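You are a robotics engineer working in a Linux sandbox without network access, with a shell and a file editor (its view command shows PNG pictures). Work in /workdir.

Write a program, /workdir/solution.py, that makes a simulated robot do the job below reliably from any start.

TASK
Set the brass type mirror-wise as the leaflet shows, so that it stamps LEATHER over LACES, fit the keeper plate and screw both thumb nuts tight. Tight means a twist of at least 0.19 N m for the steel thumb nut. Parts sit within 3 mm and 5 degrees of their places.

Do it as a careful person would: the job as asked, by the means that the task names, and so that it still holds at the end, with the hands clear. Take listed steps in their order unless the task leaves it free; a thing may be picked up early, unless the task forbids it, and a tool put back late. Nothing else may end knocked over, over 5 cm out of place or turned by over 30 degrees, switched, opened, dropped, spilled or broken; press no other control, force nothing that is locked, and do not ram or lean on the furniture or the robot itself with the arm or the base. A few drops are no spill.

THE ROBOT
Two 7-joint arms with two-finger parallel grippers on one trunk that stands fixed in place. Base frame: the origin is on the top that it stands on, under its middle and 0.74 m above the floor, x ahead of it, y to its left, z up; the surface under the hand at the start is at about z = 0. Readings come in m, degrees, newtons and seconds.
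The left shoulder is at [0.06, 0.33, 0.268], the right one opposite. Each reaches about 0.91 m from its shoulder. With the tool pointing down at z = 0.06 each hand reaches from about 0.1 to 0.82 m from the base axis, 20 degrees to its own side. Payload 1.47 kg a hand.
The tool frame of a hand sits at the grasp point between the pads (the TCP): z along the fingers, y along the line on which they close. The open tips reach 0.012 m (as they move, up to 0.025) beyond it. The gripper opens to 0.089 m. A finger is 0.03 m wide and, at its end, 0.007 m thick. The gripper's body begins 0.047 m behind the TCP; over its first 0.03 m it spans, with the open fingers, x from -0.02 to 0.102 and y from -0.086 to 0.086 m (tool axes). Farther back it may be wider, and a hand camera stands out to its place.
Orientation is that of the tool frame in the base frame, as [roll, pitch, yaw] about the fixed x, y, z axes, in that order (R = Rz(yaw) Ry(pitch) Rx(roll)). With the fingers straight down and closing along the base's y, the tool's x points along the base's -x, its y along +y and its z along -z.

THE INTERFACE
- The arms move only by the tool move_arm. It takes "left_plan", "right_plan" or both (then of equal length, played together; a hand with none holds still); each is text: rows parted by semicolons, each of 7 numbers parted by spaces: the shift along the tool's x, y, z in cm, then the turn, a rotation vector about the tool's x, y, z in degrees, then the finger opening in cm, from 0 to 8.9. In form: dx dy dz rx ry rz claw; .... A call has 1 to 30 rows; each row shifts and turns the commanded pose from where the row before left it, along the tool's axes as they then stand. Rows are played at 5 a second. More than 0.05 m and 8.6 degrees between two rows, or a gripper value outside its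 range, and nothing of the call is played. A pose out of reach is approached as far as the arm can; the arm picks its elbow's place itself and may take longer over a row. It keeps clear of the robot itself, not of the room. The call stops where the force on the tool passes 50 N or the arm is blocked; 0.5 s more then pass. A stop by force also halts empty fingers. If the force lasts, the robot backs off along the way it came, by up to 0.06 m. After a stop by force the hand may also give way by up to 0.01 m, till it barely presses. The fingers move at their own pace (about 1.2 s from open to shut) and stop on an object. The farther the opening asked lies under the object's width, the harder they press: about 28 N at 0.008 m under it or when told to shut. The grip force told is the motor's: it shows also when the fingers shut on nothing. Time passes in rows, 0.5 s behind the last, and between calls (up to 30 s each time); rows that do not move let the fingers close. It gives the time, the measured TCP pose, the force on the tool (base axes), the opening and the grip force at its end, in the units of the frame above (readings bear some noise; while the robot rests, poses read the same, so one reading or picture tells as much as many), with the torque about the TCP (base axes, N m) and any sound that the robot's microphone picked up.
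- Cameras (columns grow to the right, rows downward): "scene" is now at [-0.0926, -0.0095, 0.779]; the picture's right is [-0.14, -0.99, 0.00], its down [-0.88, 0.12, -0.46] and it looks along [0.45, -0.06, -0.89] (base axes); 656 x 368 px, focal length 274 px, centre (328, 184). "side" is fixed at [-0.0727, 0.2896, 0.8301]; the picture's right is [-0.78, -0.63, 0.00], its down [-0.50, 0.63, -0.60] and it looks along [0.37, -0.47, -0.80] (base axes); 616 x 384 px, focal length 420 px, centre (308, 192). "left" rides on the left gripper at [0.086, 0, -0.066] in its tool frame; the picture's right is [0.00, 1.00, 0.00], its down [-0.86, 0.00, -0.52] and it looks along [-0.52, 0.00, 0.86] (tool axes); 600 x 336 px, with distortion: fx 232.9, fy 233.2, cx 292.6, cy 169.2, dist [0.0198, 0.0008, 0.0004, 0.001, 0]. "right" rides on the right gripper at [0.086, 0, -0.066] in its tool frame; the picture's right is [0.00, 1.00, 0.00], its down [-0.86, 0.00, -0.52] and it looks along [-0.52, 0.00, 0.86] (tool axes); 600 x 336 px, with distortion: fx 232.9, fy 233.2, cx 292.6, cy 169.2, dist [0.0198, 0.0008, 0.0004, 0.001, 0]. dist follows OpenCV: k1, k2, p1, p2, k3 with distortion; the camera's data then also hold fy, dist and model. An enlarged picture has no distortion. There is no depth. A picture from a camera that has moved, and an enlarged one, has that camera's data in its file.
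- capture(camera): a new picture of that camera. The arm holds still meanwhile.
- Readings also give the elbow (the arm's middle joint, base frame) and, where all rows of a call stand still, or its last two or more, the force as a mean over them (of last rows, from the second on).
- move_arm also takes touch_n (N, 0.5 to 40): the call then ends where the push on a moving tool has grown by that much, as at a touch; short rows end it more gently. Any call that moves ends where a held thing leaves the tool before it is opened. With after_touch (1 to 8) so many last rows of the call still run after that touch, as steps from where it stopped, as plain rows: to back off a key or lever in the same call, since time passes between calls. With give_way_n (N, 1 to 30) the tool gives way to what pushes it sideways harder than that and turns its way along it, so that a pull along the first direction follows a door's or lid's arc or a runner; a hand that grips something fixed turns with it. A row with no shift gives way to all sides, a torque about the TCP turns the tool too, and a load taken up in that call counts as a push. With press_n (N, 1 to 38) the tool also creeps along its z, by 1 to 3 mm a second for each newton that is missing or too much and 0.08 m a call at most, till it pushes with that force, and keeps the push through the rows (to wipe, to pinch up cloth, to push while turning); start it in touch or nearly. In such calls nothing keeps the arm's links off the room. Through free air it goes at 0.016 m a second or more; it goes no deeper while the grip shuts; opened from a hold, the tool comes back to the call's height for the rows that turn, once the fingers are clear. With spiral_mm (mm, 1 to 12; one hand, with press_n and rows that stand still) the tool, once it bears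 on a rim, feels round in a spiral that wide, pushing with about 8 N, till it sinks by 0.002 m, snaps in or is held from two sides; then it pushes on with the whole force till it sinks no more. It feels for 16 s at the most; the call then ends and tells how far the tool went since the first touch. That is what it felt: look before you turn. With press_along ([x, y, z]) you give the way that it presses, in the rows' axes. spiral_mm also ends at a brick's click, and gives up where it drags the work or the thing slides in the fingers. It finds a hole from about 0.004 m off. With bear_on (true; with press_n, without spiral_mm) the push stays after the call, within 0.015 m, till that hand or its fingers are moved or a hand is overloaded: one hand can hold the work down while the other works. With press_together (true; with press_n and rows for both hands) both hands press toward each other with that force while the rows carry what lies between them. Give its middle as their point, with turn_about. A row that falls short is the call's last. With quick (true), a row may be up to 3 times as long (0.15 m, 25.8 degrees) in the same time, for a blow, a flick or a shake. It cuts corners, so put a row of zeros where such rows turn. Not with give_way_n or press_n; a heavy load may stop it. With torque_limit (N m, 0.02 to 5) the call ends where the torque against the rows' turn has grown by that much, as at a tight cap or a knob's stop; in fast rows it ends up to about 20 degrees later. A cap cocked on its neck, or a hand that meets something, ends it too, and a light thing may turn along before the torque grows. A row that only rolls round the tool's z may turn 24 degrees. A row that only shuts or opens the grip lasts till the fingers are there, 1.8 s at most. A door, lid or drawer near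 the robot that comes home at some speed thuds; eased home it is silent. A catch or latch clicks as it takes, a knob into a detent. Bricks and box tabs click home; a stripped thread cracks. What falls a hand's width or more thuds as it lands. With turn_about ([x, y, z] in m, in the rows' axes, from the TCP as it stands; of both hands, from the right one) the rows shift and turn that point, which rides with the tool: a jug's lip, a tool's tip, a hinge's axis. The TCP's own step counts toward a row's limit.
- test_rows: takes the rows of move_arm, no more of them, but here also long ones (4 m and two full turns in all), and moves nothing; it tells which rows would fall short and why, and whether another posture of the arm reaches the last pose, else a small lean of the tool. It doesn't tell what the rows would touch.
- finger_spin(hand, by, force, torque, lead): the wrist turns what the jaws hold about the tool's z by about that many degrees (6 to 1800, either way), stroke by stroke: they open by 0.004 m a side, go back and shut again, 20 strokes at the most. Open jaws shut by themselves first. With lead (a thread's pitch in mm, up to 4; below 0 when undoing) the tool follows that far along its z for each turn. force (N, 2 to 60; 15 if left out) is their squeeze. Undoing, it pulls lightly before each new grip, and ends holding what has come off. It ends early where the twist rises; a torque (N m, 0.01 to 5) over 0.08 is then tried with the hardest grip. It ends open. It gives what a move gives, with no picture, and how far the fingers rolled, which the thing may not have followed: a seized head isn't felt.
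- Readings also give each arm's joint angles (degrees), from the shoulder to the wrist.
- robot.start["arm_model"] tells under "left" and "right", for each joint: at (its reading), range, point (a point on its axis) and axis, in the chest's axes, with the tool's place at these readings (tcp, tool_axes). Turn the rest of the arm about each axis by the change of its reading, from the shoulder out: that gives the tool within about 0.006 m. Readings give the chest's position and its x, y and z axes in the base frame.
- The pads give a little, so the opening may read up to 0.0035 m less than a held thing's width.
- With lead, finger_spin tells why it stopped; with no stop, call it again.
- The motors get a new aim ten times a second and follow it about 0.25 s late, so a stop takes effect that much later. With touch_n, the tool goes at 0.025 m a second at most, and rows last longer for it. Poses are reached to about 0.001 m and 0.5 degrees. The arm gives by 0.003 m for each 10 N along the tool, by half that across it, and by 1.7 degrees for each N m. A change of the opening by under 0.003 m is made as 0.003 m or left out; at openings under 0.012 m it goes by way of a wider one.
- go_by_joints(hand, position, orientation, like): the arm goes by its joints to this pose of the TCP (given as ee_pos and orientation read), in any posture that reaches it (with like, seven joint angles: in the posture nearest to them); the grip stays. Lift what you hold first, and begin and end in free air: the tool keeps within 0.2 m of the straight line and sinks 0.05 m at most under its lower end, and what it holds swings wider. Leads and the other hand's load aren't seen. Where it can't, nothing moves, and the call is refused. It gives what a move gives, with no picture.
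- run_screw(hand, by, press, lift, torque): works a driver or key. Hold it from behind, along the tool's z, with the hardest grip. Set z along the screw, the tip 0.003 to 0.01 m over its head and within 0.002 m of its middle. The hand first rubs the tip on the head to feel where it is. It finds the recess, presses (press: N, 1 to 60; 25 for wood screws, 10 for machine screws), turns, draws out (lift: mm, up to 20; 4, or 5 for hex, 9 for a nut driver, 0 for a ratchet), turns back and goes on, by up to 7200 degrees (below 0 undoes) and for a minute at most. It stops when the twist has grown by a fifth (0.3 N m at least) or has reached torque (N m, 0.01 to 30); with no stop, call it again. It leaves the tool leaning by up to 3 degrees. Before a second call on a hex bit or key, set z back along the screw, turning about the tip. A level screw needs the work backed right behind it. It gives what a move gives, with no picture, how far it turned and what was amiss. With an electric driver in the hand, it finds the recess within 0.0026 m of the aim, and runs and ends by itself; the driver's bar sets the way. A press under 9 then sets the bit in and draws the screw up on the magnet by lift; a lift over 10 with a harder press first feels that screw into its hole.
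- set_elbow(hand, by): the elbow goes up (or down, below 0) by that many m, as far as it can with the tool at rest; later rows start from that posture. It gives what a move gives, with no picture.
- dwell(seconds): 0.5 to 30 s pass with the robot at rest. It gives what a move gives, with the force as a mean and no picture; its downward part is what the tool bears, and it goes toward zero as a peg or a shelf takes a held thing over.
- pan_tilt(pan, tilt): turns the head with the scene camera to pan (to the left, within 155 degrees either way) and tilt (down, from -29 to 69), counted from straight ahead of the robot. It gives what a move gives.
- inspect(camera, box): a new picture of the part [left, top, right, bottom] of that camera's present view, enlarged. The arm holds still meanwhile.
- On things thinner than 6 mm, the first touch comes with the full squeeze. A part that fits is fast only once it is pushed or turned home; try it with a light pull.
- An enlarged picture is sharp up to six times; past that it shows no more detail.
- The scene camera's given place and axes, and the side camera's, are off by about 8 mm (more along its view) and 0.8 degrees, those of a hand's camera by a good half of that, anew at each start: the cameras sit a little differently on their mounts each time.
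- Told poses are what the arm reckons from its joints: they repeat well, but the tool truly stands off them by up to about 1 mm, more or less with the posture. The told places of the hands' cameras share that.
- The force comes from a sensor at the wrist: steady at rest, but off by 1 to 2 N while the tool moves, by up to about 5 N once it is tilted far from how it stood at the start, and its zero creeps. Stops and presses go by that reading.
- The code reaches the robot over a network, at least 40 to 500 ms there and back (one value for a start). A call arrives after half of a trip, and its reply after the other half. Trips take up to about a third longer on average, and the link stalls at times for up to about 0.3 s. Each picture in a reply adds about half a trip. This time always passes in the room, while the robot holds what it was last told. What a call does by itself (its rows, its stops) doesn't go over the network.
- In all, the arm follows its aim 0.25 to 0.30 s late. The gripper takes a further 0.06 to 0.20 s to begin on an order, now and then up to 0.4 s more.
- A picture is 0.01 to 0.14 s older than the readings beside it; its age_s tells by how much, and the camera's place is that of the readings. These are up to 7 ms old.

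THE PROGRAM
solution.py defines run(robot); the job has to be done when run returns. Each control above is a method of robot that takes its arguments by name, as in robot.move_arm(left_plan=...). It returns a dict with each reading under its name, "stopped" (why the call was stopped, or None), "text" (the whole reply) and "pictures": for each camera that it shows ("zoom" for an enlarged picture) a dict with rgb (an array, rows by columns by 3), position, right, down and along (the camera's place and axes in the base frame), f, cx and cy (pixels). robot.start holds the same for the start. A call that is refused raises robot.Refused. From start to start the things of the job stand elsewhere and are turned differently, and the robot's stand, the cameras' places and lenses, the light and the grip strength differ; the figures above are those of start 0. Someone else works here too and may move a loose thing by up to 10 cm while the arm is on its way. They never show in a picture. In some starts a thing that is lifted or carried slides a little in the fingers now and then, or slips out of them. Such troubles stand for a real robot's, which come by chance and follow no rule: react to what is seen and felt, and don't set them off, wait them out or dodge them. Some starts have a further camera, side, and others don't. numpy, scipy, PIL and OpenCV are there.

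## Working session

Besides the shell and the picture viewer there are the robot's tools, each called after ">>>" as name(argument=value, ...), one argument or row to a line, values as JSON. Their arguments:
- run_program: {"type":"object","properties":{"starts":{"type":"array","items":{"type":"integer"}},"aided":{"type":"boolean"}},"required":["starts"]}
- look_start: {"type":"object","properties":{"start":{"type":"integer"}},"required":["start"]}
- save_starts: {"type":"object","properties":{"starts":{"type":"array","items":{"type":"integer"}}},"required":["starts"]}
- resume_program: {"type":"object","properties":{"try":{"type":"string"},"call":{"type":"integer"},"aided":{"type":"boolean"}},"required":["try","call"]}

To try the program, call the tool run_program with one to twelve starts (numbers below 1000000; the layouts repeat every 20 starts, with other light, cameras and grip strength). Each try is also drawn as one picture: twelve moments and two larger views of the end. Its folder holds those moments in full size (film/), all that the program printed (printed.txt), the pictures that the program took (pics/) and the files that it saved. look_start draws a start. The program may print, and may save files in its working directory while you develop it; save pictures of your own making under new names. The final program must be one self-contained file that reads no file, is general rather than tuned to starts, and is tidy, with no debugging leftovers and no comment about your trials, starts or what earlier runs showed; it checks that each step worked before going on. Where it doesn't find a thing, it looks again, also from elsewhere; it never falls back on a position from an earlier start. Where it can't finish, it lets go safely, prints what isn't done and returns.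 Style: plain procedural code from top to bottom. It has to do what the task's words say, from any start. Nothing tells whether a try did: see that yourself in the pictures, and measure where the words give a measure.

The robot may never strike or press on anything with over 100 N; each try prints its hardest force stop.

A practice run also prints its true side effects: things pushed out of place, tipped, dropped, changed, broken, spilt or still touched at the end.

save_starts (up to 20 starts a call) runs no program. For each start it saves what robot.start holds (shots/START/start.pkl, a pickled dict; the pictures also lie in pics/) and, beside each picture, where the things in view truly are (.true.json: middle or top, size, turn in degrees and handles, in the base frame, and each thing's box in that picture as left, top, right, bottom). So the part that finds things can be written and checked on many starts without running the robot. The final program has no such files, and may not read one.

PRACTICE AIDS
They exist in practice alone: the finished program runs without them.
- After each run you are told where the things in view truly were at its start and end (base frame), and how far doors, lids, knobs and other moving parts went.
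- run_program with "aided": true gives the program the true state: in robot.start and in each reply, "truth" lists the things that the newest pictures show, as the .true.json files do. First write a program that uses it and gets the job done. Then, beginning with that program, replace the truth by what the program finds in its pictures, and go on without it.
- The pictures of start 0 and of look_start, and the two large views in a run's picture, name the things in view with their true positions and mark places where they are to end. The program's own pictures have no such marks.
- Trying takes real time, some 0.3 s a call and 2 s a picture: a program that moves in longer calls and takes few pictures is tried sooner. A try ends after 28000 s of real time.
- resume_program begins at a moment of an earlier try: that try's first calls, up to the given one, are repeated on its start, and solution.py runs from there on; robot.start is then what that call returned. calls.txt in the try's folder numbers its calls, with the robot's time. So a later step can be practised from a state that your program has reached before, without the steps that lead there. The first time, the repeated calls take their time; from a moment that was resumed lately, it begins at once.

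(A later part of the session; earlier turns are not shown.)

```bash
cd /workdir && cat src/4_motion.py src/5_vision.py
```

```text
# ---------------------------------------------------------------- moving

def tool_pose(reading, hand):
    result = pose(reading[hand + "_ee_pos"])
    result[:3, :3] = Rotation.from_euler("xyz", reading[hand + "_orientation"], degrees=True).as_matrix()
    return result


def other(hand):
    return HANDS[1 - HANDS.index(hand)]


def shoulder(hand):
    return np.array([0.06, 0.33 * SIDE[hand], 0.268])


def posture(hand, tool):
    """The arm's strain (1 at the edge of what is safe) and roughly its joint angles, with the elbow on top."""
    along = tool[:3, 2]
    flange = tool[:3, 3] - 0.247 * along - shoulder(hand)
    forearm = np.array([*unit(flange[:2]), -0.6])
    for _ in range(4):
        offset = unit(forearm - along * (forearm @ along))
        wrist = flange - 0.076 * offset
        out, span = np.hypot(*wrist[:2]), np.linalg.norm(wrist)
        rise = np.arctan2(wrist[2], out) + np.arccos(np.clip((span ** 2 - 0.0347) / (0.5954 * span), -1, 1))
        dip = np.arctan2(wrist[2] - 0.2977 * np.sin(rise), out - 0.2977 * np.cos(rise)) - 0.2225
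        forearm = np.array([*unit(wrist[:2]) * np.cos(dip), np.sin(dip)])
    bend = np.degrees(np.arccos(np.clip(forearm @ along, -1, 1)))
    inward = -SIDE[hand] * heading(wrist)
    elbow_out = -0.2977 * np.cos(rise) * np.sin(np.radians(np.clip(inward + 25, 0, 90)))
    strain = max(abs(span - 0.392) / 0.242, (100 - bend) / 88, (bend - 100) / 50, elbow_out / 0.14)
    return strain, [inward, 80 - np.degrees(rise), 0, 10 + np.degrees(rise - dip), 0, bend,
                    SIDE[hand] * heading(offset @ tool[:3, :3])]


def strain_at(hand, tool):
    """The arm's strain, counting also the roll of its wrist and how near it comes to the other arm's base."""
    strain, joints = posture(hand, tool)
    body = apply(tool, [(0, 0, -0.08), (0, 0, -0.25)])
    room = np.linalg.norm((body - shoulder(other(hand)))[:, :2], axis=1).min()
    return max(strain, abs(joints[6]) / 165, 2 - room / 0.19)


def thing_solid(thing):
    return placed(thing.pose, SOLIDS[thing.kind])


def fixtures(job):
    return joined([TABLE_SOLID, placed(job.bench, joined([BOARD_SOLID, RESTS_SOLID])),
                   placed(job.holder, HOLDER_SOLID)])


def surroundings(job, without=None):
    return joined([fixtures(job)] + [thing_solid(thing) for thing in job.things if thing is not without])


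def obstacles(job, hand, without=None):
    """All that this hand must keep clear of."""
    return joined([surroundings(job, without), ROBOT_SOLID, placed(job.leaflet, LEAFLET_SOLID),
                   placed(job.bench, ROOM_SOLID), placed(park_pose(job, other(hand)), hand_solid(OPEN))])


def park_pose(job, hand):
    return tool_down((0.36, job.bench[1, 3] + 0.52 * SIDE[hand], 0.2), 180)


def swing_and_yaw(tool):
    """Splits a tool's attitude into a lean, as a rotation vector, and a yaw."""
    upright = level(tool @ turn(y=180))
    return rotvec_of(tool @ turn(y=180) @ inverse(upright)), heading(upright[:3, 0])


def between(start, end, laps=0, pivot=None, stride=0.045, swing=7):
    """Poses from start to end, at most a stride and a swing apart: straight, or in an arc about a pivot."""
    (lean0, yaw0), (lean1, yaw1) = swing_and_yaw(start), swing_and_yaw(end)
    spin = wrap(yaw1 - yaw0) + 360 * laps
    a, b = start[:3, 3], end[:3, 3]
    length = np.linalg.norm(b - a) * (1 if pivot is None else 1.3)
    count = int(np.ceil(max(length / stride, np.hypot(spin, np.linalg.norm(lean1 - lean0)) / swing, 1)))
    poses = []
    for part in np.arange(1, count + 1) / count:
        point = a + (b - a) * part
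        if pivot is not None:
            radius = (1 - part) * np.hypot(*(a - pivot)[:2]) + part * np.hypot(*(b - pivot)[:2])
            point[:2] = pivot[:2] + radius * unit((point - pivot)[:2])
        poses.append(pose(point, lean0 + (lean1 - lean0) * part) @ tool_down((0, 0, 0), yaw0 + spin * part))
    return poses


def play(job, hand, poses, opening=None, **options):
    """Moves a hand through poses. Returns why it stopped early, or None."""
    arm = job.arms[hand]
    arm.opening = arm.opening if opening is None else opening
    for first in range(0, len(poses), 30):
        chain = [arm.aim] + poses[first:first + 30]
        steps = [inverse(a) @ b for a, b in zip(chain, chain[1:])]
        rows = [[*step[:3, 3] * 100, *rotvec_of(step), arm.opening * 100] for step in steps]
        plan = ";".join(" ".join(f"{value:.4f}" for value in row) for row in rows)
        job.reading = job.robot.move_arm(**{hand + "_plan": plan}, **options)
        stopped = job.reading["stopped"] or ("out of reach" if "out of reach" in job.reading["text"] else None)
        arm.aim = tool_pose(job.reading, hand) if stopped or "press_n" in options else chain[-1]
        if stopped:
            return stopped
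    return None


def slide(job, hand, goal, stride=0.045, rest=0, opening=None, **options):
    """Moves a hand straight to a goal nearby, and rests there for some rows."""
    return play(job, hand, between(job.arms[hand].aim, goal, stride=stride) + [goal] * rest, opening, **options)


def settle(job, hand, goal):
    """Brings a hand that is in free air, and near its goal, exactly there."""
    for _ in range(3):
        job.arms[hand].aim = tool_pose(job.reading, hand)
        distance, angle = apart(job.arms[hand].aim, goal)
        if distance < 0.3 * MM and angle < 0.3:
            break
        stopped = slide(job, hand, goal, stride=0.01, rest=1)
        if stopped:
            return stopped
    return None


def set_grip(job, hand, opening):
    play(job, hand, [job.arms[hand].aim] * 2, opening)
    return job.reading[hand + "_grip_width"]


def hop(job, hand, goals):
    """Goes to poses in free air by the joints, which keeps the elbow on top. Returns why it stopped early."""
    for goal in goals:
        try:
            job.reading = job.robot.go_by_joints(
                hand=hand, position=goal[:3, 3].tolist(), like=[float(angle) for angle in posture(hand, goal)[1]],
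                orientation=Rotation.from_matrix(goal[:3, :3]).as_euler("xyz", degrees=True).tolist())
            job.arms[hand].aim, stopped = tool_pose(job.reading, hand), job.reading["stopped"]
        except job.robot.Refused:  # near the other arm, only rows are allowed
            stopped = slide(job, hand, goal)
        if stopped:
            return stopped
    return None


def route(job, hand, start, end, solid):
    """Short hops on a safe way between two poses at travelling height, or None if there is no such way."""
    avoid = obstacles(job, hand)
    room = min(clearance([start, end], solid, avoid).min() - MM, 0.012)
    limit = max(1.03, posture(hand, start)[0] + 0.05, posture(hand, end)[0] + 0.02)
    roll = job.reading[hand + "_joint angles"][6]
    via = tool_down((0.36, 0.1 * SIDE[hand], 0.14), 180 + heading((0.3, -0.23 * SIDE[hand])))
    ways = [[(start, end, laps, pivot)] for pivot in (None, shoulder(hand)) for laps in (0, -1, 1)]
    ways += [[(start, via, first), (via, end, second)] for first in (0, -1, 1) for second in (0, -1, 1)]
    for legs in ways:
        steps = [step for leg in legs for step in between(*leg, stride=0.02)]
        strains, joints = zip(*(posture(hand, step) for step in steps))
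        rolls = np.unwrap([roll] + [angles[6] for angles in joints], period=360)
        wound_up = np.abs(rolls[1:]).max() > max(178, abs(rolls[1]))
        if max(strains) <= limit and not wound_up and clearance(steps, solid, avoid).min() > room:
            return [step for leg in legs for step in between(*leg, stride=0.12, swing=100)]
    return None


def cross(job, hand, goal, opening=None):
    """Lifts a hand and its load, carries them across and lowers them to a goal. Returns why it stopped early."""
    arm = job.arms[hand]
    arm.parked, arm.aim = False, tool_pose(job.reading, hand)
    opening = arm.opening if opening is None else opening
    solid = hand_solid(min(opening, arm.opening))
    if arm.load is not None:
        solid = joined([hand_solid(arm.grip.width), placed(arm.grip.held, SOLIDS[arm.load.kind])])
        direct = between(arm.aim, goal, stride=0.02)
        if len(direct) < 7 and clearance(direct, solid, obstacles(job, hand)).min() > 0.012:
            return slide(job, hand, goal, stride=0.02, rest=2)
    start, end = (raised(tool, max(0, TRAVEL_Z - tool[2, 3])) for tool in (arm.aim, goal))
    hops = route(job, hand, start, end, solid)
    stopped = "no safe way" if hops is None else None
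    if not stopped and (apart(arm.aim, start)[0] > 5 * MM or opening < arm.opening):
        stopped = slide(job, hand, start, opening=min(opening, arm.opening))
    stopped = stopped or hop(job, hand, hops) or slide(job, hand, goal, stride=0.02, rest=2, opening=opening)
    if stopped:
        arm.setbacks.append(goal)
    return stopped


def park(job, hand):
    if not job.arms[hand].parked and all(cross(job, hand, park_pose(job, hand)) for _ in range(3)):
        raise RuntimeError(f"the {hand} hand cannot get out of the way")
    job.arms[hand].parked = True


def travel(job, hand, goal, opening=None):
    """Takes a hand to a goal while the other one is parked. Returns why it stopped early."""
    park(job, other(hand))
    return cross(job, hand, goal, opening)


# ---------------------------------------------------------------- seeing

def camera_pose(picture):
    result = pose(picture["position"])
    axes = np.column_stack([picture["right"], picture["down"], picture["along"]])
    result[:3, :3] = Rotation.from_matrix(axes).as_matrix()
    return result


def make_view(picture, correction):
    """An enlarged picture with its camera's corrected pose."""
    rgb = picture["rgb"].astype(np.float32)
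    return Record(pose=camera_pose(picture) @ correction, focal=picture["f"],
                  centre=np.array([picture["cx"], picture["cy"]]), rgb=cv2.GaussianBlur(rgb, (0, 0), 0.8),
                  screens=boxes(), tool=None, hand=None)


def project(view, points):
    local = (points - view.pose[:3, 3]) @ view.pose[:3, :3]
    return local[..., :2] / np.maximum(local[..., 2:], 1e-3) * view.focal + view.centre


def sample(image, pixels):
    pixels = pixels.astype(np.float32)
    return cv2.remap(image, pixels[..., 0], pixels[..., 1], cv2.INTER_LINEAR, borderMode=cv2.BORDER_REPLICATE)


def in_picture(view, pixels, margin=2):
    height, width = view.rgb.shape[:2]
    return ((pixels >= margin) & (pixels < [width - 1 - margin, height - 1 - margin])).all(axis=-1)


def enlarge(job, camera, at, correction, target, span):
    """A view of a target that shows a given span across, from a camera that stands at a pose."""
    lens = job.lenses[camera]
    size = np.array(lens["rgb"].shape[1::-1])
    local = apply(inverse(at), target)
    middle = local[:2] / local[2] * lens["f"] + [lens["cx"], lens["cy"]]
    half = size / 2 * np.clip(span * lens["f"] / local[2] / size[0], 1 / 6, 0.98)
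    middle = np.clip(middle, half, size - half)
    box = [int(round(value)) for value in (*(middle - half), *(middle + half))]
    return make_view(job.robot.inspect(camera=camera, box=box)["pictures"]["zoom"], correction)


def hand_view(job, hand, target, span):
    arm = job.arms[hand]
    view = enlarge(job, hand, arm.aim @ arm.mount @ arm.correction, arm.correction, target, span)
    view.hand, view.tool = hand, view.pose @ inverse(arm.mount @ arm.correction)
    view.screens = placed(view.tool, finger_solid(job.reading[hand + "_grip_width"]))
    return view


def scene_view(job, target, span):
    return enlarge(job, "scene", job.head @ job.head_correction, job.head_correction, target, span)


def from_above(view, grid):
    """A view's colours at a grid of points, and which of those points it shows."""
    pixels = project(view, grid)
    shrink = np.linalg.norm(pixels[1, 1] - pixels[0, 0]) / 2 ** 0.5
    image = cv2.GaussianBlur(view.rgb, (0, 0), 0.4 * shrink) if shrink > 1.5 else view.rgb
    return sample(image, pixels), in_picture(view, pixels)


def ground_grid(middle, reach, cell, height):
    x, y = (middle[k] + cell * np.arange(-round(reach[k] / cell), round(reach[k] / cell) + 1) for k in (0, 1))
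    return np.stack([*np.meshgrid(x, y), np.full((len(y), len(x)), height)], axis=-1)


def edge_field(colours):
    """The edges of an image as two channels: their strength times cosine and sine of twice their angle."""
    logs = np.log(colours + 25)
    dx, dy = cv2.Sobel(logs, -1, 1, 0, scale=1 / 8), cv2.Sobel(logs, -1, 0, 1, scale=1 / 8)
    field = np.stack([(dy ** 2 - dx ** 2).mean(axis=2), (-2 * dx * dy).mean(axis=2)], axis=-1)
    return cv2.GaussianBlur(field / (np.linalg.norm(field, axis=2, keepdims=True) + 0.05 ** 2), (0, 0), 0.8)


def on_ground(points, eye, height):
    """Where points appear on a level plane, seen from the eye."""
    return eye[:2] + (points[:, :2] - eye[:2]) * (height - eye[2]) / (points[:, 2:] - eye[2])


def seen_edges(model, core, frame, eye):
    if core is None:
        return model
    return model[~hidden(model[:, :3], apply(inverse(frame), eye), core, 0.3 * MM)]


def match(views, model, core, guesses, reach, cell, tint=None):
    """Slides each guessed pose over the ground and scores how well the views show the model's edges there.

    The guesses share their x and y. A tint gives, for a view and the colours on a grid, how much each
    point looks like the thing, and for a pose the polygons that should look so and those that shouldn't.
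    Returns for each guess a map of scores, and the grid of shifts that belongs to the maps.
    """
    middle = guesses[0][:3, 3]
    height = np.mean([guess[2, 3] for guess in guesses])
    pad = int((np.linalg.norm(model[:, :3], axis=1).max() * 1.3 + 0.006) / cell)
    grid = ground_grid(middle, np.round(np.divide(reach, cell)) * cell + pad * cell, cell, height)
    scores = [0] * len(guesses)
    for view in views:
        eye = view.pose[:3, 3]
        colours, shown = from_above(view, grid)
        shown &= ~hidden(grid.reshape(-1, 3), eye, view.screens, -2 * MM).reshape(shown.shape)
        looks = np.zeros(shown.shape) if tint is None else tint[0](view, colours)
        field = (np.dstack([edge_field(colours), looks]) * shown[..., None]).astype(np.float32)
        for k, guess in enumerate(guesses):
            part = seen_edges(model, core, guess, eye)
            spots = on_ground(apply(guess, part[:, :3]), eye, height)
            ahead = on_ground(apply(guess, part[:, :3] + part[:, 3:6] * MM), eye, height) - spots
            angle = 2 * np.arctan2(ahead[:, 1], ahead[:, 0])
            weight = np.minimum(np.linalg.norm(ahead, axis=1) / MM, 1)
            column, row = np.clip(np.round((spots - middle[:2]) / cell).astype(int) + pad, 0, 2 * pad).T
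            stamp = np.zeros((2 * pad + 1, 2 * pad + 1, 3), np.float32)
            np.add.at(stamp, (row, column), np.column_stack([np.cos(angle), np.sin(angle), 0 * angle])
                      * (weight / weight.sum())[:, None])
            if tint is not None:
                stamp[..., 2] = tint[1](guess, eye, lambda p: (on_ground(p, eye, height) - middle[:2]) / cell + pad,
                                        stamp.shape[:2])
            scores[k] = scores[k] + cv2.matchTemplate(field, stamp, cv2.TM_CCORR) / len(views)
    return scores, (grid[pad:-pad, pad:-pad] - middle) * [1, 1, 0]


def best_matches(views, model, core, guesses, reach, cell, tint=None):
    """Each guess at its best shift, as (score, pose), the best first."""
    scores, shifts = match(views, model, core, guesses, reach, cell, tint)
    found = [(float(score.max()), pose(shifts.reshape(-1, 3)[score.argmax()]) @ guess)
             for score, guess in zip(scores, guesses)]
    return sorted(found, key=RATING, reverse=True)


def find_edges(view, frame, part, reach):
    """Looks across each projected edge for the picture's edge. Returns its pixels, normals and what was found."""
    points = apply(frame, part[:, :3])
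    pixels = project(view, points)
    along = unit(project(view, points + part[:, 3:6] @ frame[:3, :3].T * 0.1 * MM) - pixels)
    across = along[:, ::-1] * [1, -1]
    reach = max(2.0, reach * view.focal / np.median((points - view.pose[:3, 3]) @ view.pose[:3, 2]))
    steps = np.linspace(-reach - 1, reach + 1, int(min(4 * reach, 120)) // 2 * 2 + 5)
    profile = sum(sample(view.rgb, (pixels + k * along)[:, None] + across[:, None] * steps[:, None])
                  for k in (-1.5, 0, 1.5)) / 3
    slope = (profile[:, 2:] - profile[:, :-2]) / (steps[2] - steps[0])
    strength = np.where(part[:, 6:] == 0, np.sqrt((slope ** 2).mean(axis=2)), slope.mean(axis=2) * part[:, 6:])
    contrast = strength / (profile[:, 1:-1].mean(axis=2) + 25)
    left, mid, right = strength[:, :-2], strength[:, 1:-1], strength[:, 2:]
    worth = ((mid >= left) & (mid > right)) * np.minimum(contrast[:, 1:-1], 0.1) * (1.5 - (steps[2:-2] / reach) ** 2)
    pick = (np.arange(len(part)), worth.argmax(axis=1))
    offset = steps[2:-2][pick[1]] + (steps[1] - steps[0]) * np.clip(
        (left - right)[pick] / np.minimum(2 * (left - 2 * mid + right)[pick], -1e-6), -0.5, 0.5)
    found = (worth[pick] > 0) & (contrast[:, 1:-1][pick] > 0.018)
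    return pixels + across * offset[:, None], across, found


def fit_edges(views, model, core, place, spread, reaches, screens=None):
    """Fits numbers, each near zero within its spread, so that place(numbers, view) puts the model on its edges.

    Returns the numbers and the share of the edges in sight that the pictures bear out.
    """
    numbers = np.zeros(len(spread))
    for reach in reaches:
        sightings, count = [], 0
        for view in views:
            frame, eye = place(numbers, view), view.pose[:3, 3]
            part = seen_edges(model, core, frame, eye)
            points = apply(frame, part[:, :3])
            free = in_picture(view, project(view, points), 4) & ~hidden(points, eye, view.screens, -0.5 * MM)
            if screens is not None:
                free &= ~hidden(points, eye, screens, 0.7 * MM)
            if free.sum() > 2:
                pixels, across, found = find_edges(view, frame, part[free], reach)
                scale = np.median((points[free] - eye) @ view.pose[:3, 2]) / view.focal
                sightings.append((view, part[free][found], pixels[found], across[found] * scale))
                count += free.sum()
        if sum(len(sighting[1]) for sighting in sightings) < 10:
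            return numbers, 0.0

        def misses(values):
            return np.concatenate([((project(v, apply(place(values, v), part[:, :3])) - pixels) * across).sum(axis=1)
                                   for v, part, pixels, across in sightings])

        miss = misses(numbers)
        slopes = np.column_stack([(misses(numbers + step) - miss) / 1e-3 for step in np.diag(spread) * 1e-3])
        change = np.zeros(len(spread))
        for _ in range(6):
            weight = 1 / (1 + ((miss + slopes @ change) / (reach / 3)) ** 2) ** 2 / (reach / 1.5) ** 2
            change = -np.linalg.solve((slopes.T * weight) @ slopes + np.eye(len(spread)),
                                      (slopes.T * weight) @ miss + numbers / spread)
        numbers = numbers + change * spread
    return numbers, float((np.abs(miss + slopes @ change) < reach / 2).sum() / count)


def fit_pose(views, model, core, guess, spread, reaches, screens=None):
    """Refines a pose. The spread is in mm along and in degrees about the base's axes; reaches are in mm.

    Each of several views may be off by a little of its own.
    """
    def place(numbers, view=None):
        frame = moved_to(pose(rotvec=numbers[3:6]) @ guess, guess[:3, 3] + numbers[:3] * MM)
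        for k, own in enumerate(numbers[6:].reshape(-1, 2)):
            if views[k] is view:
                frame[:3, 3] += view.pose[:3, :2] @ own * MM
        return frame

    spread = np.array([*spread, *[0.25] * 2 * len(views) * (len(views) > 1)], float)
    numbers, support = fit_edges(views, model, core, place, spread, np.array(reaches) * MM, screens)
    return place(numbers), support
```

```bash
cd /workdir && cat src/6_setup.py src/7_things.py
```

```text
# ---------------------------------------------------------------- finding the work

def new_job(robot):
    """The record of all that is known."""
    job = Record(robot=robot, reading=robot.start, arms={}, things=[], places=type_places(), lost_at=None,
                 holder=None, bench=None, leaflet=None,
                 head=None, head_correction=np.eye(4), lenses=robot.start["pictures"])
    for hand in HANDS:
        aim = tool_pose(robot.start, hand)
        job.arms[hand] = Record(aim=aim, opening=OPEN, parked=False, load=None, grip=None, holder=None, setbacks=[],
                                mount=inverse(aim) @ camera_pose(robot.start["pictures"][hand]), correction=np.eye(4))
    return job


def aim_head(job, target):
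    way = np.subtract(target, job.lenses["scene"]["position"])
    job.robot.pan_tilt(pan=float(heading(way)), tilt=float(min(slant(unit(way)) - 90, 68)))
    job.head = camera_pose(job.robot.capture(camera="scene")["pictures"]["scene"])


def find_holder(job):
    """Finds the holder and its board with the head camera."""
    model = np.vstack([HOLDER_OUTLINE, HOLDER_SLOTS, HOLDER_HANDLE])
    for target in ((0.35, 0, HOLDER_TOP), (0.35, 0.2, HOLDER_TOP), (0.35, -0.2, HOLDER_TOP)):
        aim_head(job, target)
        view = scene_view(job, target, 1.05)
        guesses = [pose(target, (0, 0, yaw)) for yaw in range(-30, 31, 2)]
        for _, guess in best_matches([view], model, None, guesses, (0.15, 0.2), 2 * MM)[:3]:
            holder, support = fit_pose([view], np.vstack([HOLDER_OUTLINE, BOARD_OUTLINE]), None, guess,
                                       (10, 10, 15, 1, 1, 2), (8, 8, 5, 3, 2))
            if support > 0.6:
                job.holder = job.bench = moved_to(level(holder), (*holder[:2, 3], HOLDER_TOP))
                return view, holder
    raise RuntimeError("the type holder is not in sight")


def correct_head(job, view, holder_seen):
    """Corrects the head camera's pose so that it shows the holder where it is known to be."""
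    truer = job.holder @ inverse(holder_seen) @ view.pose
    job.head_correction = job.head_correction @ inverse(view.pose) @ truer
    view.pose = truer
    return job.holder


def find_leaflet(job):
    """Finds the foot of the leaflet, which stands behind the board and is in the hands' way."""
    for span in (0.9, 1.2):
        middle = apply(job.holder, (0.23, 0, -HOLDER_TOP))
        view = scene_view(job, middle, span)
        guesses = [moved_to(job.holder, middle) @ turn(z=yaw) for yaw in range(-16, 17)]
        fits = [fit_pose([view], LEAFLET_FOOT, None, guess, (10, 10, 0.1, 0.1, 0.1, 2), (12, 8, 4, 2))
                for _, guess in best_matches([view], LEAFLET_FOOT, None, guesses, (0.07, 0.12), 2 * MM)[:3]]
        leaflet, support = max(fits, key=SUPPORT)
        if support > 0.6:
            job.leaflet = leaflet
            return
    raise RuntimeError("the leaflet is not in sight")


def fit_mount(views, holder):
    """The camera's correction and the holder's pose that explain views of it from all round, and their support."""
    model = np.vstack([HOLDER_OUTLINE, HOLDER_SLOTS, HOLDER_HANDLE])
    guesses = [holder @ turn(z=yaw) for yaw in range(-4, 5)]
    seen = []
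    for view in views:
        _, guess = best_matches([view], model, None, guesses, (0.03, 0.03), 2 * MM)[0]
        seen.append(fit_pose([view], HOLDER_OUTLINE, None, guess, (10, 10, 12, 0.6, 0.6, 2), (10, 8, 5, 3, 2))[0])
    middle = np.array([*np.mean([frame[:2, 3] for frame in seen], axis=0), HOLDER_TOP])
    holder = pose(middle, (0, 0, np.median([heading(frame[:3, 0]) for frame in seen])))
    offset = np.mean([(middle - frame[:3, 3]) @ view.pose[:3, :3] for frame, view in zip(seen, views)], axis=0)

    def split(numbers):
        return pose(offset + numbers[6:9] * MM, numbers[9:]), holder @ pose(numbers[:3] * MM, numbers[3:6])

    def place(numbers, view):
        correction, frame = split(numbers)
        return view.pose @ inverse(view.pose @ correction) @ frame

    spread = np.array([10, 10, 0.01, 0.1, 0.1, 2, 6, 6, 10, 1, 1, 1])
    numbers, support = fit_edges(views, HOLDER_OUTLINE, None, place, spread, np.array([6, 6, 4, 2, 1, 1]) * MM)
    return *split(numbers), support


def calibrate(job, hand):
    """Finds how the hand's camera truly sits, and the holder's pose. Tells whether that worked."""
    arm = job.arms[hand]
    bearing = heading(job.holder[:3, 3] - shoulder(hand))
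    views = []
    for yaw in (40, 130, 220, 310):
        for tilt, centred, height in ((15, arm.mount[:3, 3], 0.175), (0, (0, 0, 0), 0.085)):
            attitude = tool_down((0, 0, 0), bearing + yaw * SIDE[hand], tilt)
            goal = moved_to(attitude, apply(job.holder, (0, 0, height)) - apply(attitude, centred))
            if not travel(job, hand, goal, OPEN):
                views.append(hand_view(job, hand, job.holder[:3, 3], 0.32))
    if len(views) < 6:
        return False
    correction, holder, support = fit_mount(views, job.holder)
    if support > 0.7:
        arm.correction, arm.holder = arm.correction @ correction, holder
        job.holder = job.bench = level(holder)
    return support > 0.7


def set_up(job):
    for hand in HANDS:
        aside = tool_down((0.38, 0.4 * SIDE[hand], 0.22), 120 * SIDE[hand])
        if hop(job, hand, between(job.arms[hand].aim, aside, stride=0.2, swing=100)):
            raise RuntimeError(f"the {hand} hand cannot get out of the way")
    view, seen = find_holder(job)
    seen = correct_head(job, view, seen)
    find_leaflet(job)
    for hand in HANDS:
        if not (calibrate(job, hand) or calibrate(job, hand)):
            raise RuntimeError(f"the {hand} camera does not make out the holder")
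    job.leaflet = job.holder @ inverse(seen) @ job.leaflet
    correct_head(job, view, seen)


# ---------------------------------------------------------------- telling the things apart

BLOCK_RESTS = ((turn(), 12.2 * MM, 180), (turn(x=180), 12.2 * MM, 180),  # attitude, height, yaws that differ
               (turn(y=90), 8 * MM, 360), (turn(x=100.6), 10.5 * MM, 360))
BLOCK_LEANS = [(attitude, -corners(placed(attitude, BLOCK_SOLID))[..., 2].min(), 360) for angle in range(15, 180, 15)
               for attitude in (turn(x=angle), turn(y=angle), turn(x=90) @ turn(z=angle))]
RESTS = {"block": [((rest @ turn(z=half))[2, :3], height) for rest, height, _ in BLOCK_RESTS for half in (0, 180)],
         "nut": [(np.array([0, 0, 1]), 5 * MM)],
         "plate": [(np.array([0, 0, 1]), 2 * MM)]}  # the way that points up, and the height


def yellowness(colours):
    return np.log((np.minimum(1.15 * colours[..., 0], colours[..., 1]) + 8) / (colours[..., 2] + 8))


def brass_share(view, colours):
    """From 0 to 1: how much each colour looks like brass, which may also be burnt out to white."""
    plain = np.clip(np.percentile(yellowness(view.rgb[::8, ::8]), 55), -0.25, 0.25)
    return np.clip((yellowness(colours) - plain - 0.18) / 0.25, 0, 1)


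def brass_tint(view, colours):
    glare = np.clip((colours[..., :2].min(axis=-1) - 225) / 20, 0, 1)
    return np.maximum(2 * brass_share(view, colours) - 1, 1.5 * glare - 1)


def paint(stamp, pixels, value):
    cv2.fillConvexPoly(stamp, cv2.convexHull(np.round(pixels * 16).astype(np.int32)), value, shift=4)


def block_stamp(frame, eye, to_pixels, shape):
    """Where a block at this pose shows brass; its dark face counts a little against."""
    stamp = np.zeros(shape, np.float32)
    for points in corners(BLOCK_CORE):
        paint(stamp, to_pixels(apply(frame, points)), 1)
    if apply(inverse(frame), eye)[2] > BLOCK_HALF[2]:
        paint(stamp, to_pixels(apply(frame, np.array(BLOCK_PANEL) * MM)), -0.1)
    return stamp


def levels_near(job, spot, reach=0.025):
    """The heights of the level faces that a thing near this spot may rest on."""
    bearers = [thing for thing in job.things if thing.done or thing.kind == "plate"]
    frames, halves = joined([fixtures(job)] + [placed(thing.pose, HULLS[thing.kind]) for thing in bearers])
    local = np.einsum("oi,oij->oj", spot - frames[:, :3, 3], frames[:, :3, :3])
    beyond = (np.abs(local) - halves)[:, :2].max(axis=1)
    tops = frames[:, 2, 3] + halves[:, 2]
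    floor = tops[beyond < -reach].max(initial=0)
    wide = halves[:, :2].min(axis=1) > 4.2 * MM
    return sorted({round(top, 3) for top in tops[(beyond < reach) & wide & (tops > floor - MM)]})


def distinct(matches, count):
    """The best matches, without those that lie close to a better one."""
    kept = []
    for _, frame in matches:
        steps = [inverse(known) @ frame for known in kept]
        if all(np.linalg.norm(step[:3, 3]) > 4 * MM or step[2, 2] < 0.97 or abs(step[0, 0]) < 0.93 for step in steps):
            kept.append(frame)
            if len(kept) == count:
                break
    return kept


def shows_face(view, frame):
    """Tells whether a view shows the whole face of a block at this pose."""
    rim, eye = apply(frame, np.array(rectangle(-6, 6, -7, 7, 12.2)) * MM), view.pose[:3, 3]
    return (unit(apply(inverse(frame), eye))[2] > 0.4 and in_picture(view, project(view, rim)).all()
            and not hidden(rim, eye, view.screens, MM).any())


def read_letter(views, frame):
    """The letter on a block's face, the block's pose turned to suit it, and how alike they are."""
    cell, size, slack = 0.2 * MM, 76, 5
    steps = (np.arange(size + 2 * slack) - (size + 2 * slack - 1) / 2) * cell
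    face = apply(frame, np.stack([*np.meshgrid(steps, steps), np.full((len(steps),) * 2, BLOCK_HALF[2])], axis=-1))
    images = [np.sqrt(from_above(view, face)[0].mean(axis=2)) for view in views if shows_face(view, frame)]
    best = (None, frame, 0.0)
    for letter, parts in LETTERS.items() if images else ():
        shape = np.zeros((size, size), np.uint8)
        cv2.fillPoly(shape, [np.round((part[:, :2] * MM / cell + (size - 1) / 2) * 16).astype(np.int32)
                             for part in parts], 255, cv2.LINE_AA, shift=4)
        shape = cv2.GaussianBlur(shape.astype(np.float32), (0, 0), 0.8)[3:-3, 6:-6]
        for quarters in range(4):
            likeness = np.mean([cv2.matchTemplate(np.rot90(image, quarters).copy(), shape, cv2.TM_CCOEFF_NORMED).max()
                                for image in images])
            if likeness > best[2]:
                best = (letter, frame @ turn(z=90 * quarters), likeness)
    return best


def model_of(kind, letter=None):
    if kind == "block":
        return np.vstack([BLOCK_EDGES, edges(BLOCK_PANEL, 1.5)] + ([LETTER_EDGES[letter]] if letter else []))
    return NUT_EDGES if kind == "nut" else PLATE_EDGES


def brass_cover(views, frame):
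    """How well a block at this pose covers the brass in the views."""
    grid = ground_grid(frame[:3, 3], (0.03, 0.03), 0.5 * MM, frame[2, 3])
    scores = []
    for view in views:
        eye = view.pose[:3, 3]
        stamp = block_stamp(frame, eye, lambda p: (on_ground(p, eye, frame[2, 3]) - grid[0, 0, :2]) / (0.5 * MM),
                            grid.shape[:2])
        scores.append((stamp * brass_tint(view, from_above(view, grid)[0])).sum() * (0.5 * MM) ** 2 / BRASS_AREA)
    return np.mean(scores)


def brass_near(job, view, spot, reach):
    """The area of brass that a view shows around a spot, apart from the known things."""
    grid = ground_grid(spot, (reach + 0.012,) * 2, MM, spot[2])
    colours, shown = from_above(view, grid)
    known = joined([placed(job.bench, RESTS_SOLID)] + [thing_solid(t) for t in job.things if t.kind == "block"])
    beyond = view.pose[:3, 3] + 1.5 * (grid.reshape(-1, 3) - view.pose[:3, 3])
    free = ~hidden(beyond, view.pose[:3, 3], known, -MM).reshape(shown.shape)
    return (np.maximum(brass_tint(view, colours), 0) * shown * free).sum() * MM ** 2


def unclaimed(job, kind, matches):
    """The matches, the best first, without those that lie within a known thing or a fixture."""
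    gaps = clearance([frame for _, frame in matches], CORES[kind], surroundings(job))
    return sorted((item for item, gap in zip(matches, gaps) if gap > -3.5 * MM), key=RATING, reverse=True)


def at_rest(job, kind, frame):
    """The pose freed of small errors in tilt and height, if it is close to one in which the thing lies level."""
    for up, height in RESTS[kind]:
        world_up = frame[:3, :3] @ up
        for floor in levels_near(job, frame[:3, 3]):
            if slant(world_up) < 4 and abs(frame[2, 3] - floor - height) < 1.8 * MM:
                axis = unit(np.cross(world_up, [0, 0, 1]))
                return moved_to(pose(rotvec=axis * slant(world_up)) @ frame, (*frame[:2, 3], floor + height))
    return frame


def find_block(job, views, spot, reach, rests):
    """The block that the views show near a spot, lying in one of the given ways, or None."""
    model, screens = model_of("block"), surroundings(job)
    tint = (brass_tint, lambda *where: block_stamp(*where) * MM ** 2 / BRASS_AREA / 2)
    matches = []
    for floor in levels_near(job, spot):
        for attitude, height, span in rests:
            guesses = [pose((*spot[:2], floor + height), (0, 0, yaw)) @ attitude for yaw in range(0, span, 10)]
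            matches += best_matches(views, model, BLOCK_CORE, guesses, (reach, reach), MM, tint)
    best, least = None, 0.8
    spread = (2, 2, 1, 2, 2, 5) if rests is BLOCK_RESTS else (2, 2, 2, 6, 6, 6)
    for guess in distinct(unclaimed(job, "block", matches), 7 if rests is BLOCK_RESTS else 14):
        frame, support = fit_pose(views, model, BLOCK_CORE, guess, spread, (2, 1.5, 1, 0.8), screens)
        letter, turned, likeness = read_letter(views, frame)
        if likeness > 0.75:
            frame, support = fit_pose(views, model_of("block", letter), BLOCK_CORE, turned, (1, 1, 1, 2, 2, 3),
                                      (1.5, 1, 0.8), screens)
            letter, frame, likeness = read_letter(views, frame)
        score = support + brass_cover(views, frame) / 2
        if score > least and support > 0.5:
            best, least = Record(kind="block", pose=at_rest(job, "block", frame), done=False, score=score,
                                 letter=letter if likeness > 0.8 else None), score
    return best


def find_nut(job, views, spot, reach):
    """The nut that the views show near a spot, lying flat, leaning or on its rim, or None."""
    matches = []
    for floor in levels_near(job, spot):
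        for tilts in ((0,), (18, 36), (54, 72, 90)):
            guesses = [pose((*spot[:2], floor + abs(turn(y=tilt)[2, :3]) @ (12.2, 0, 5) * MM), (0, 0, yaw))
                       @ turn(y=tilt) for tilt in tilts for yaw in range(0, 360 if tilt else 1, 15)]
            matches += best_matches(views, NUT_EDGES, NUT_CORE, guesses, (reach, reach), MM)
    fits = [fit_pose(views, NUT_EDGES, NUT_CORE, guess, (2, 2, 2, 6, 6, 6), (2, 2, 1.5, 1, 0.8), surroundings(job))
            for _, guess in unclaimed(job, "nut", matches)[:6]]
    frame, support = max(fits, key=SUPPORT, default=(None, 0))
    if support < 0.7:
        return None
    axis = frame[:3, 2] * np.sign(frame[2, 2])
    frame = pose(frame[:3, 3], (0, 0, heading(axis))) @ turn(y=slant(axis))
    return Record(kind="nut", pose=at_rest(job, "nut", frame), done=False, score=support, letter=None)


def blue_tint(_, colours):
    blueness = np.log((colours[..., 2] + 8) / (colours[..., 0] + 8))
    return np.clip((blueness - np.median(blueness) - 0.3) / 0.15, -1, 1)


def plate_stamp(frame, _, to_pixels, shape):
    stamp = np.zeros(shape, np.float32)
    for x0, x1, y, value in ((-30, 30, 102, 1), (7, 27, 57, 0), (-27, -7, 41, 0)):
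        paint(stamp, to_pixels(apply(frame, np.array(rectangle(x0, x1, -y, y, 2)) * MM)), value)
    return stamp / stamp.sum() / 2


def find_plate(job, views, spot, reach):
    """The keeper plate that the views show near a spot, lying level or leaning, or None."""
    screens = joined([thing_solid(thing) for thing in job.things])
    fits = []
    for height, rolls in ((0.022, (0,)), (0.04, (0,)), (0.033, (-38, -25, -12, 12, 25, 38)), (0.048, (-12, 0, 12))):
        guesses = [pose((*spot[:2], height), (0, 0, yaw)) @ turn(y=roll) for yaw in range(0, 360, 3) for roll in rolls]
        matches = best_matches(views, PLATE_EDGES, None, guesses, (reach, reach), 2 * MM, (blue_tint, plate_stamp))
        for frame in (guess @ turn(z=yaw) for _, guess in matches[:2] for yaw in (0, 180)):
            for reaches in ((6, 4, 3), (4, 3, 2, 1.5)):
                frame, support = fit_pose(views, PLATE_EDGES, None, frame, (5, 5, 8, 6, 6, 2), reaches, screens)
            fits.append((frame, support))
        frame = max(fits, key=SUPPORT)[0] @ pose((0, 0, -2 * MM))  # the edges of its two faces are easily mixed up
        fits += [fit_pose(views, PLATE_EDGES, None, frame @ turn(y=roll), (3, 3, 3, 3, 3, 2), (2, 2, 1.5), screens)
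                 for roll in (-3, 0, 3)]
        frame, support = max(fits, key=SUPPORT)
        if support > 0.85:
            break
    if support < 0.6:
        return None
    return Record(kind="plate", pose=at_rest(job, "plate", frame), done=False, score=support, letter=None)


def find_spots(job, view):
    """Places in a wide view that stand out and that no known thing explains, as (weight, place)."""
    cell = 1.5 * MM
    grid = apply(job.bench, ground_grid((0, 0), (0.28, 0.48), cell, -12 * MM))
    colours, shown = from_above(view, grid)
    eye = view.pose[:3, 3]
    known = np.zeros(shown.shape, np.uint8)
    solids = [placed(job.holder, HOLDER_SOLID), placed(job.bench, RESTS_SOLID), placed(job.leaflet, LEAFLET_SOLID),
              view.screens]
    for points in corners(joined(solids + [thing_solid(thing) for thing in job.things])):
        if points[:, 2].max() < eye[2] - 0.02:
            flat = on_ground(apply(inverse(job.bench), points), apply(inverse(job.bench), eye), -12 * MM)
            paint(known, (flat - apply(inverse(job.bench), grid[0, 0])[:2]) / cell, 1)
    free = cv2.dilate(known | ~shown, np.ones((5, 5), np.uint8)) == 0
    field = edge_field(colours) * free[..., None]
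    brass = cv2.erode(brass_share(view, colours), np.ones((3, 3), np.uint8)) * free

    def around(image, radius):
        return cv2.GaussianBlur(image.astype(np.float32), (0, 0), radius / cell)

    knobbly = around(np.linalg.norm(field, axis=2), 8 * MM) - np.linalg.norm(around(field, 8 * MM), axis=2)
    weight = (knobbly + 0.3 * around(brass, 7 * MM)) * np.clip(2 - 8 * around(brass, 35 * MM), 0, 1)
    peaks = (weight >= cv2.dilate(weight, np.ones((15, 15), np.uint8))) & (weight > 0.03)
    return sorted(zip(weight[peaks], grid[peaks]), key=RATING, reverse=True)
```

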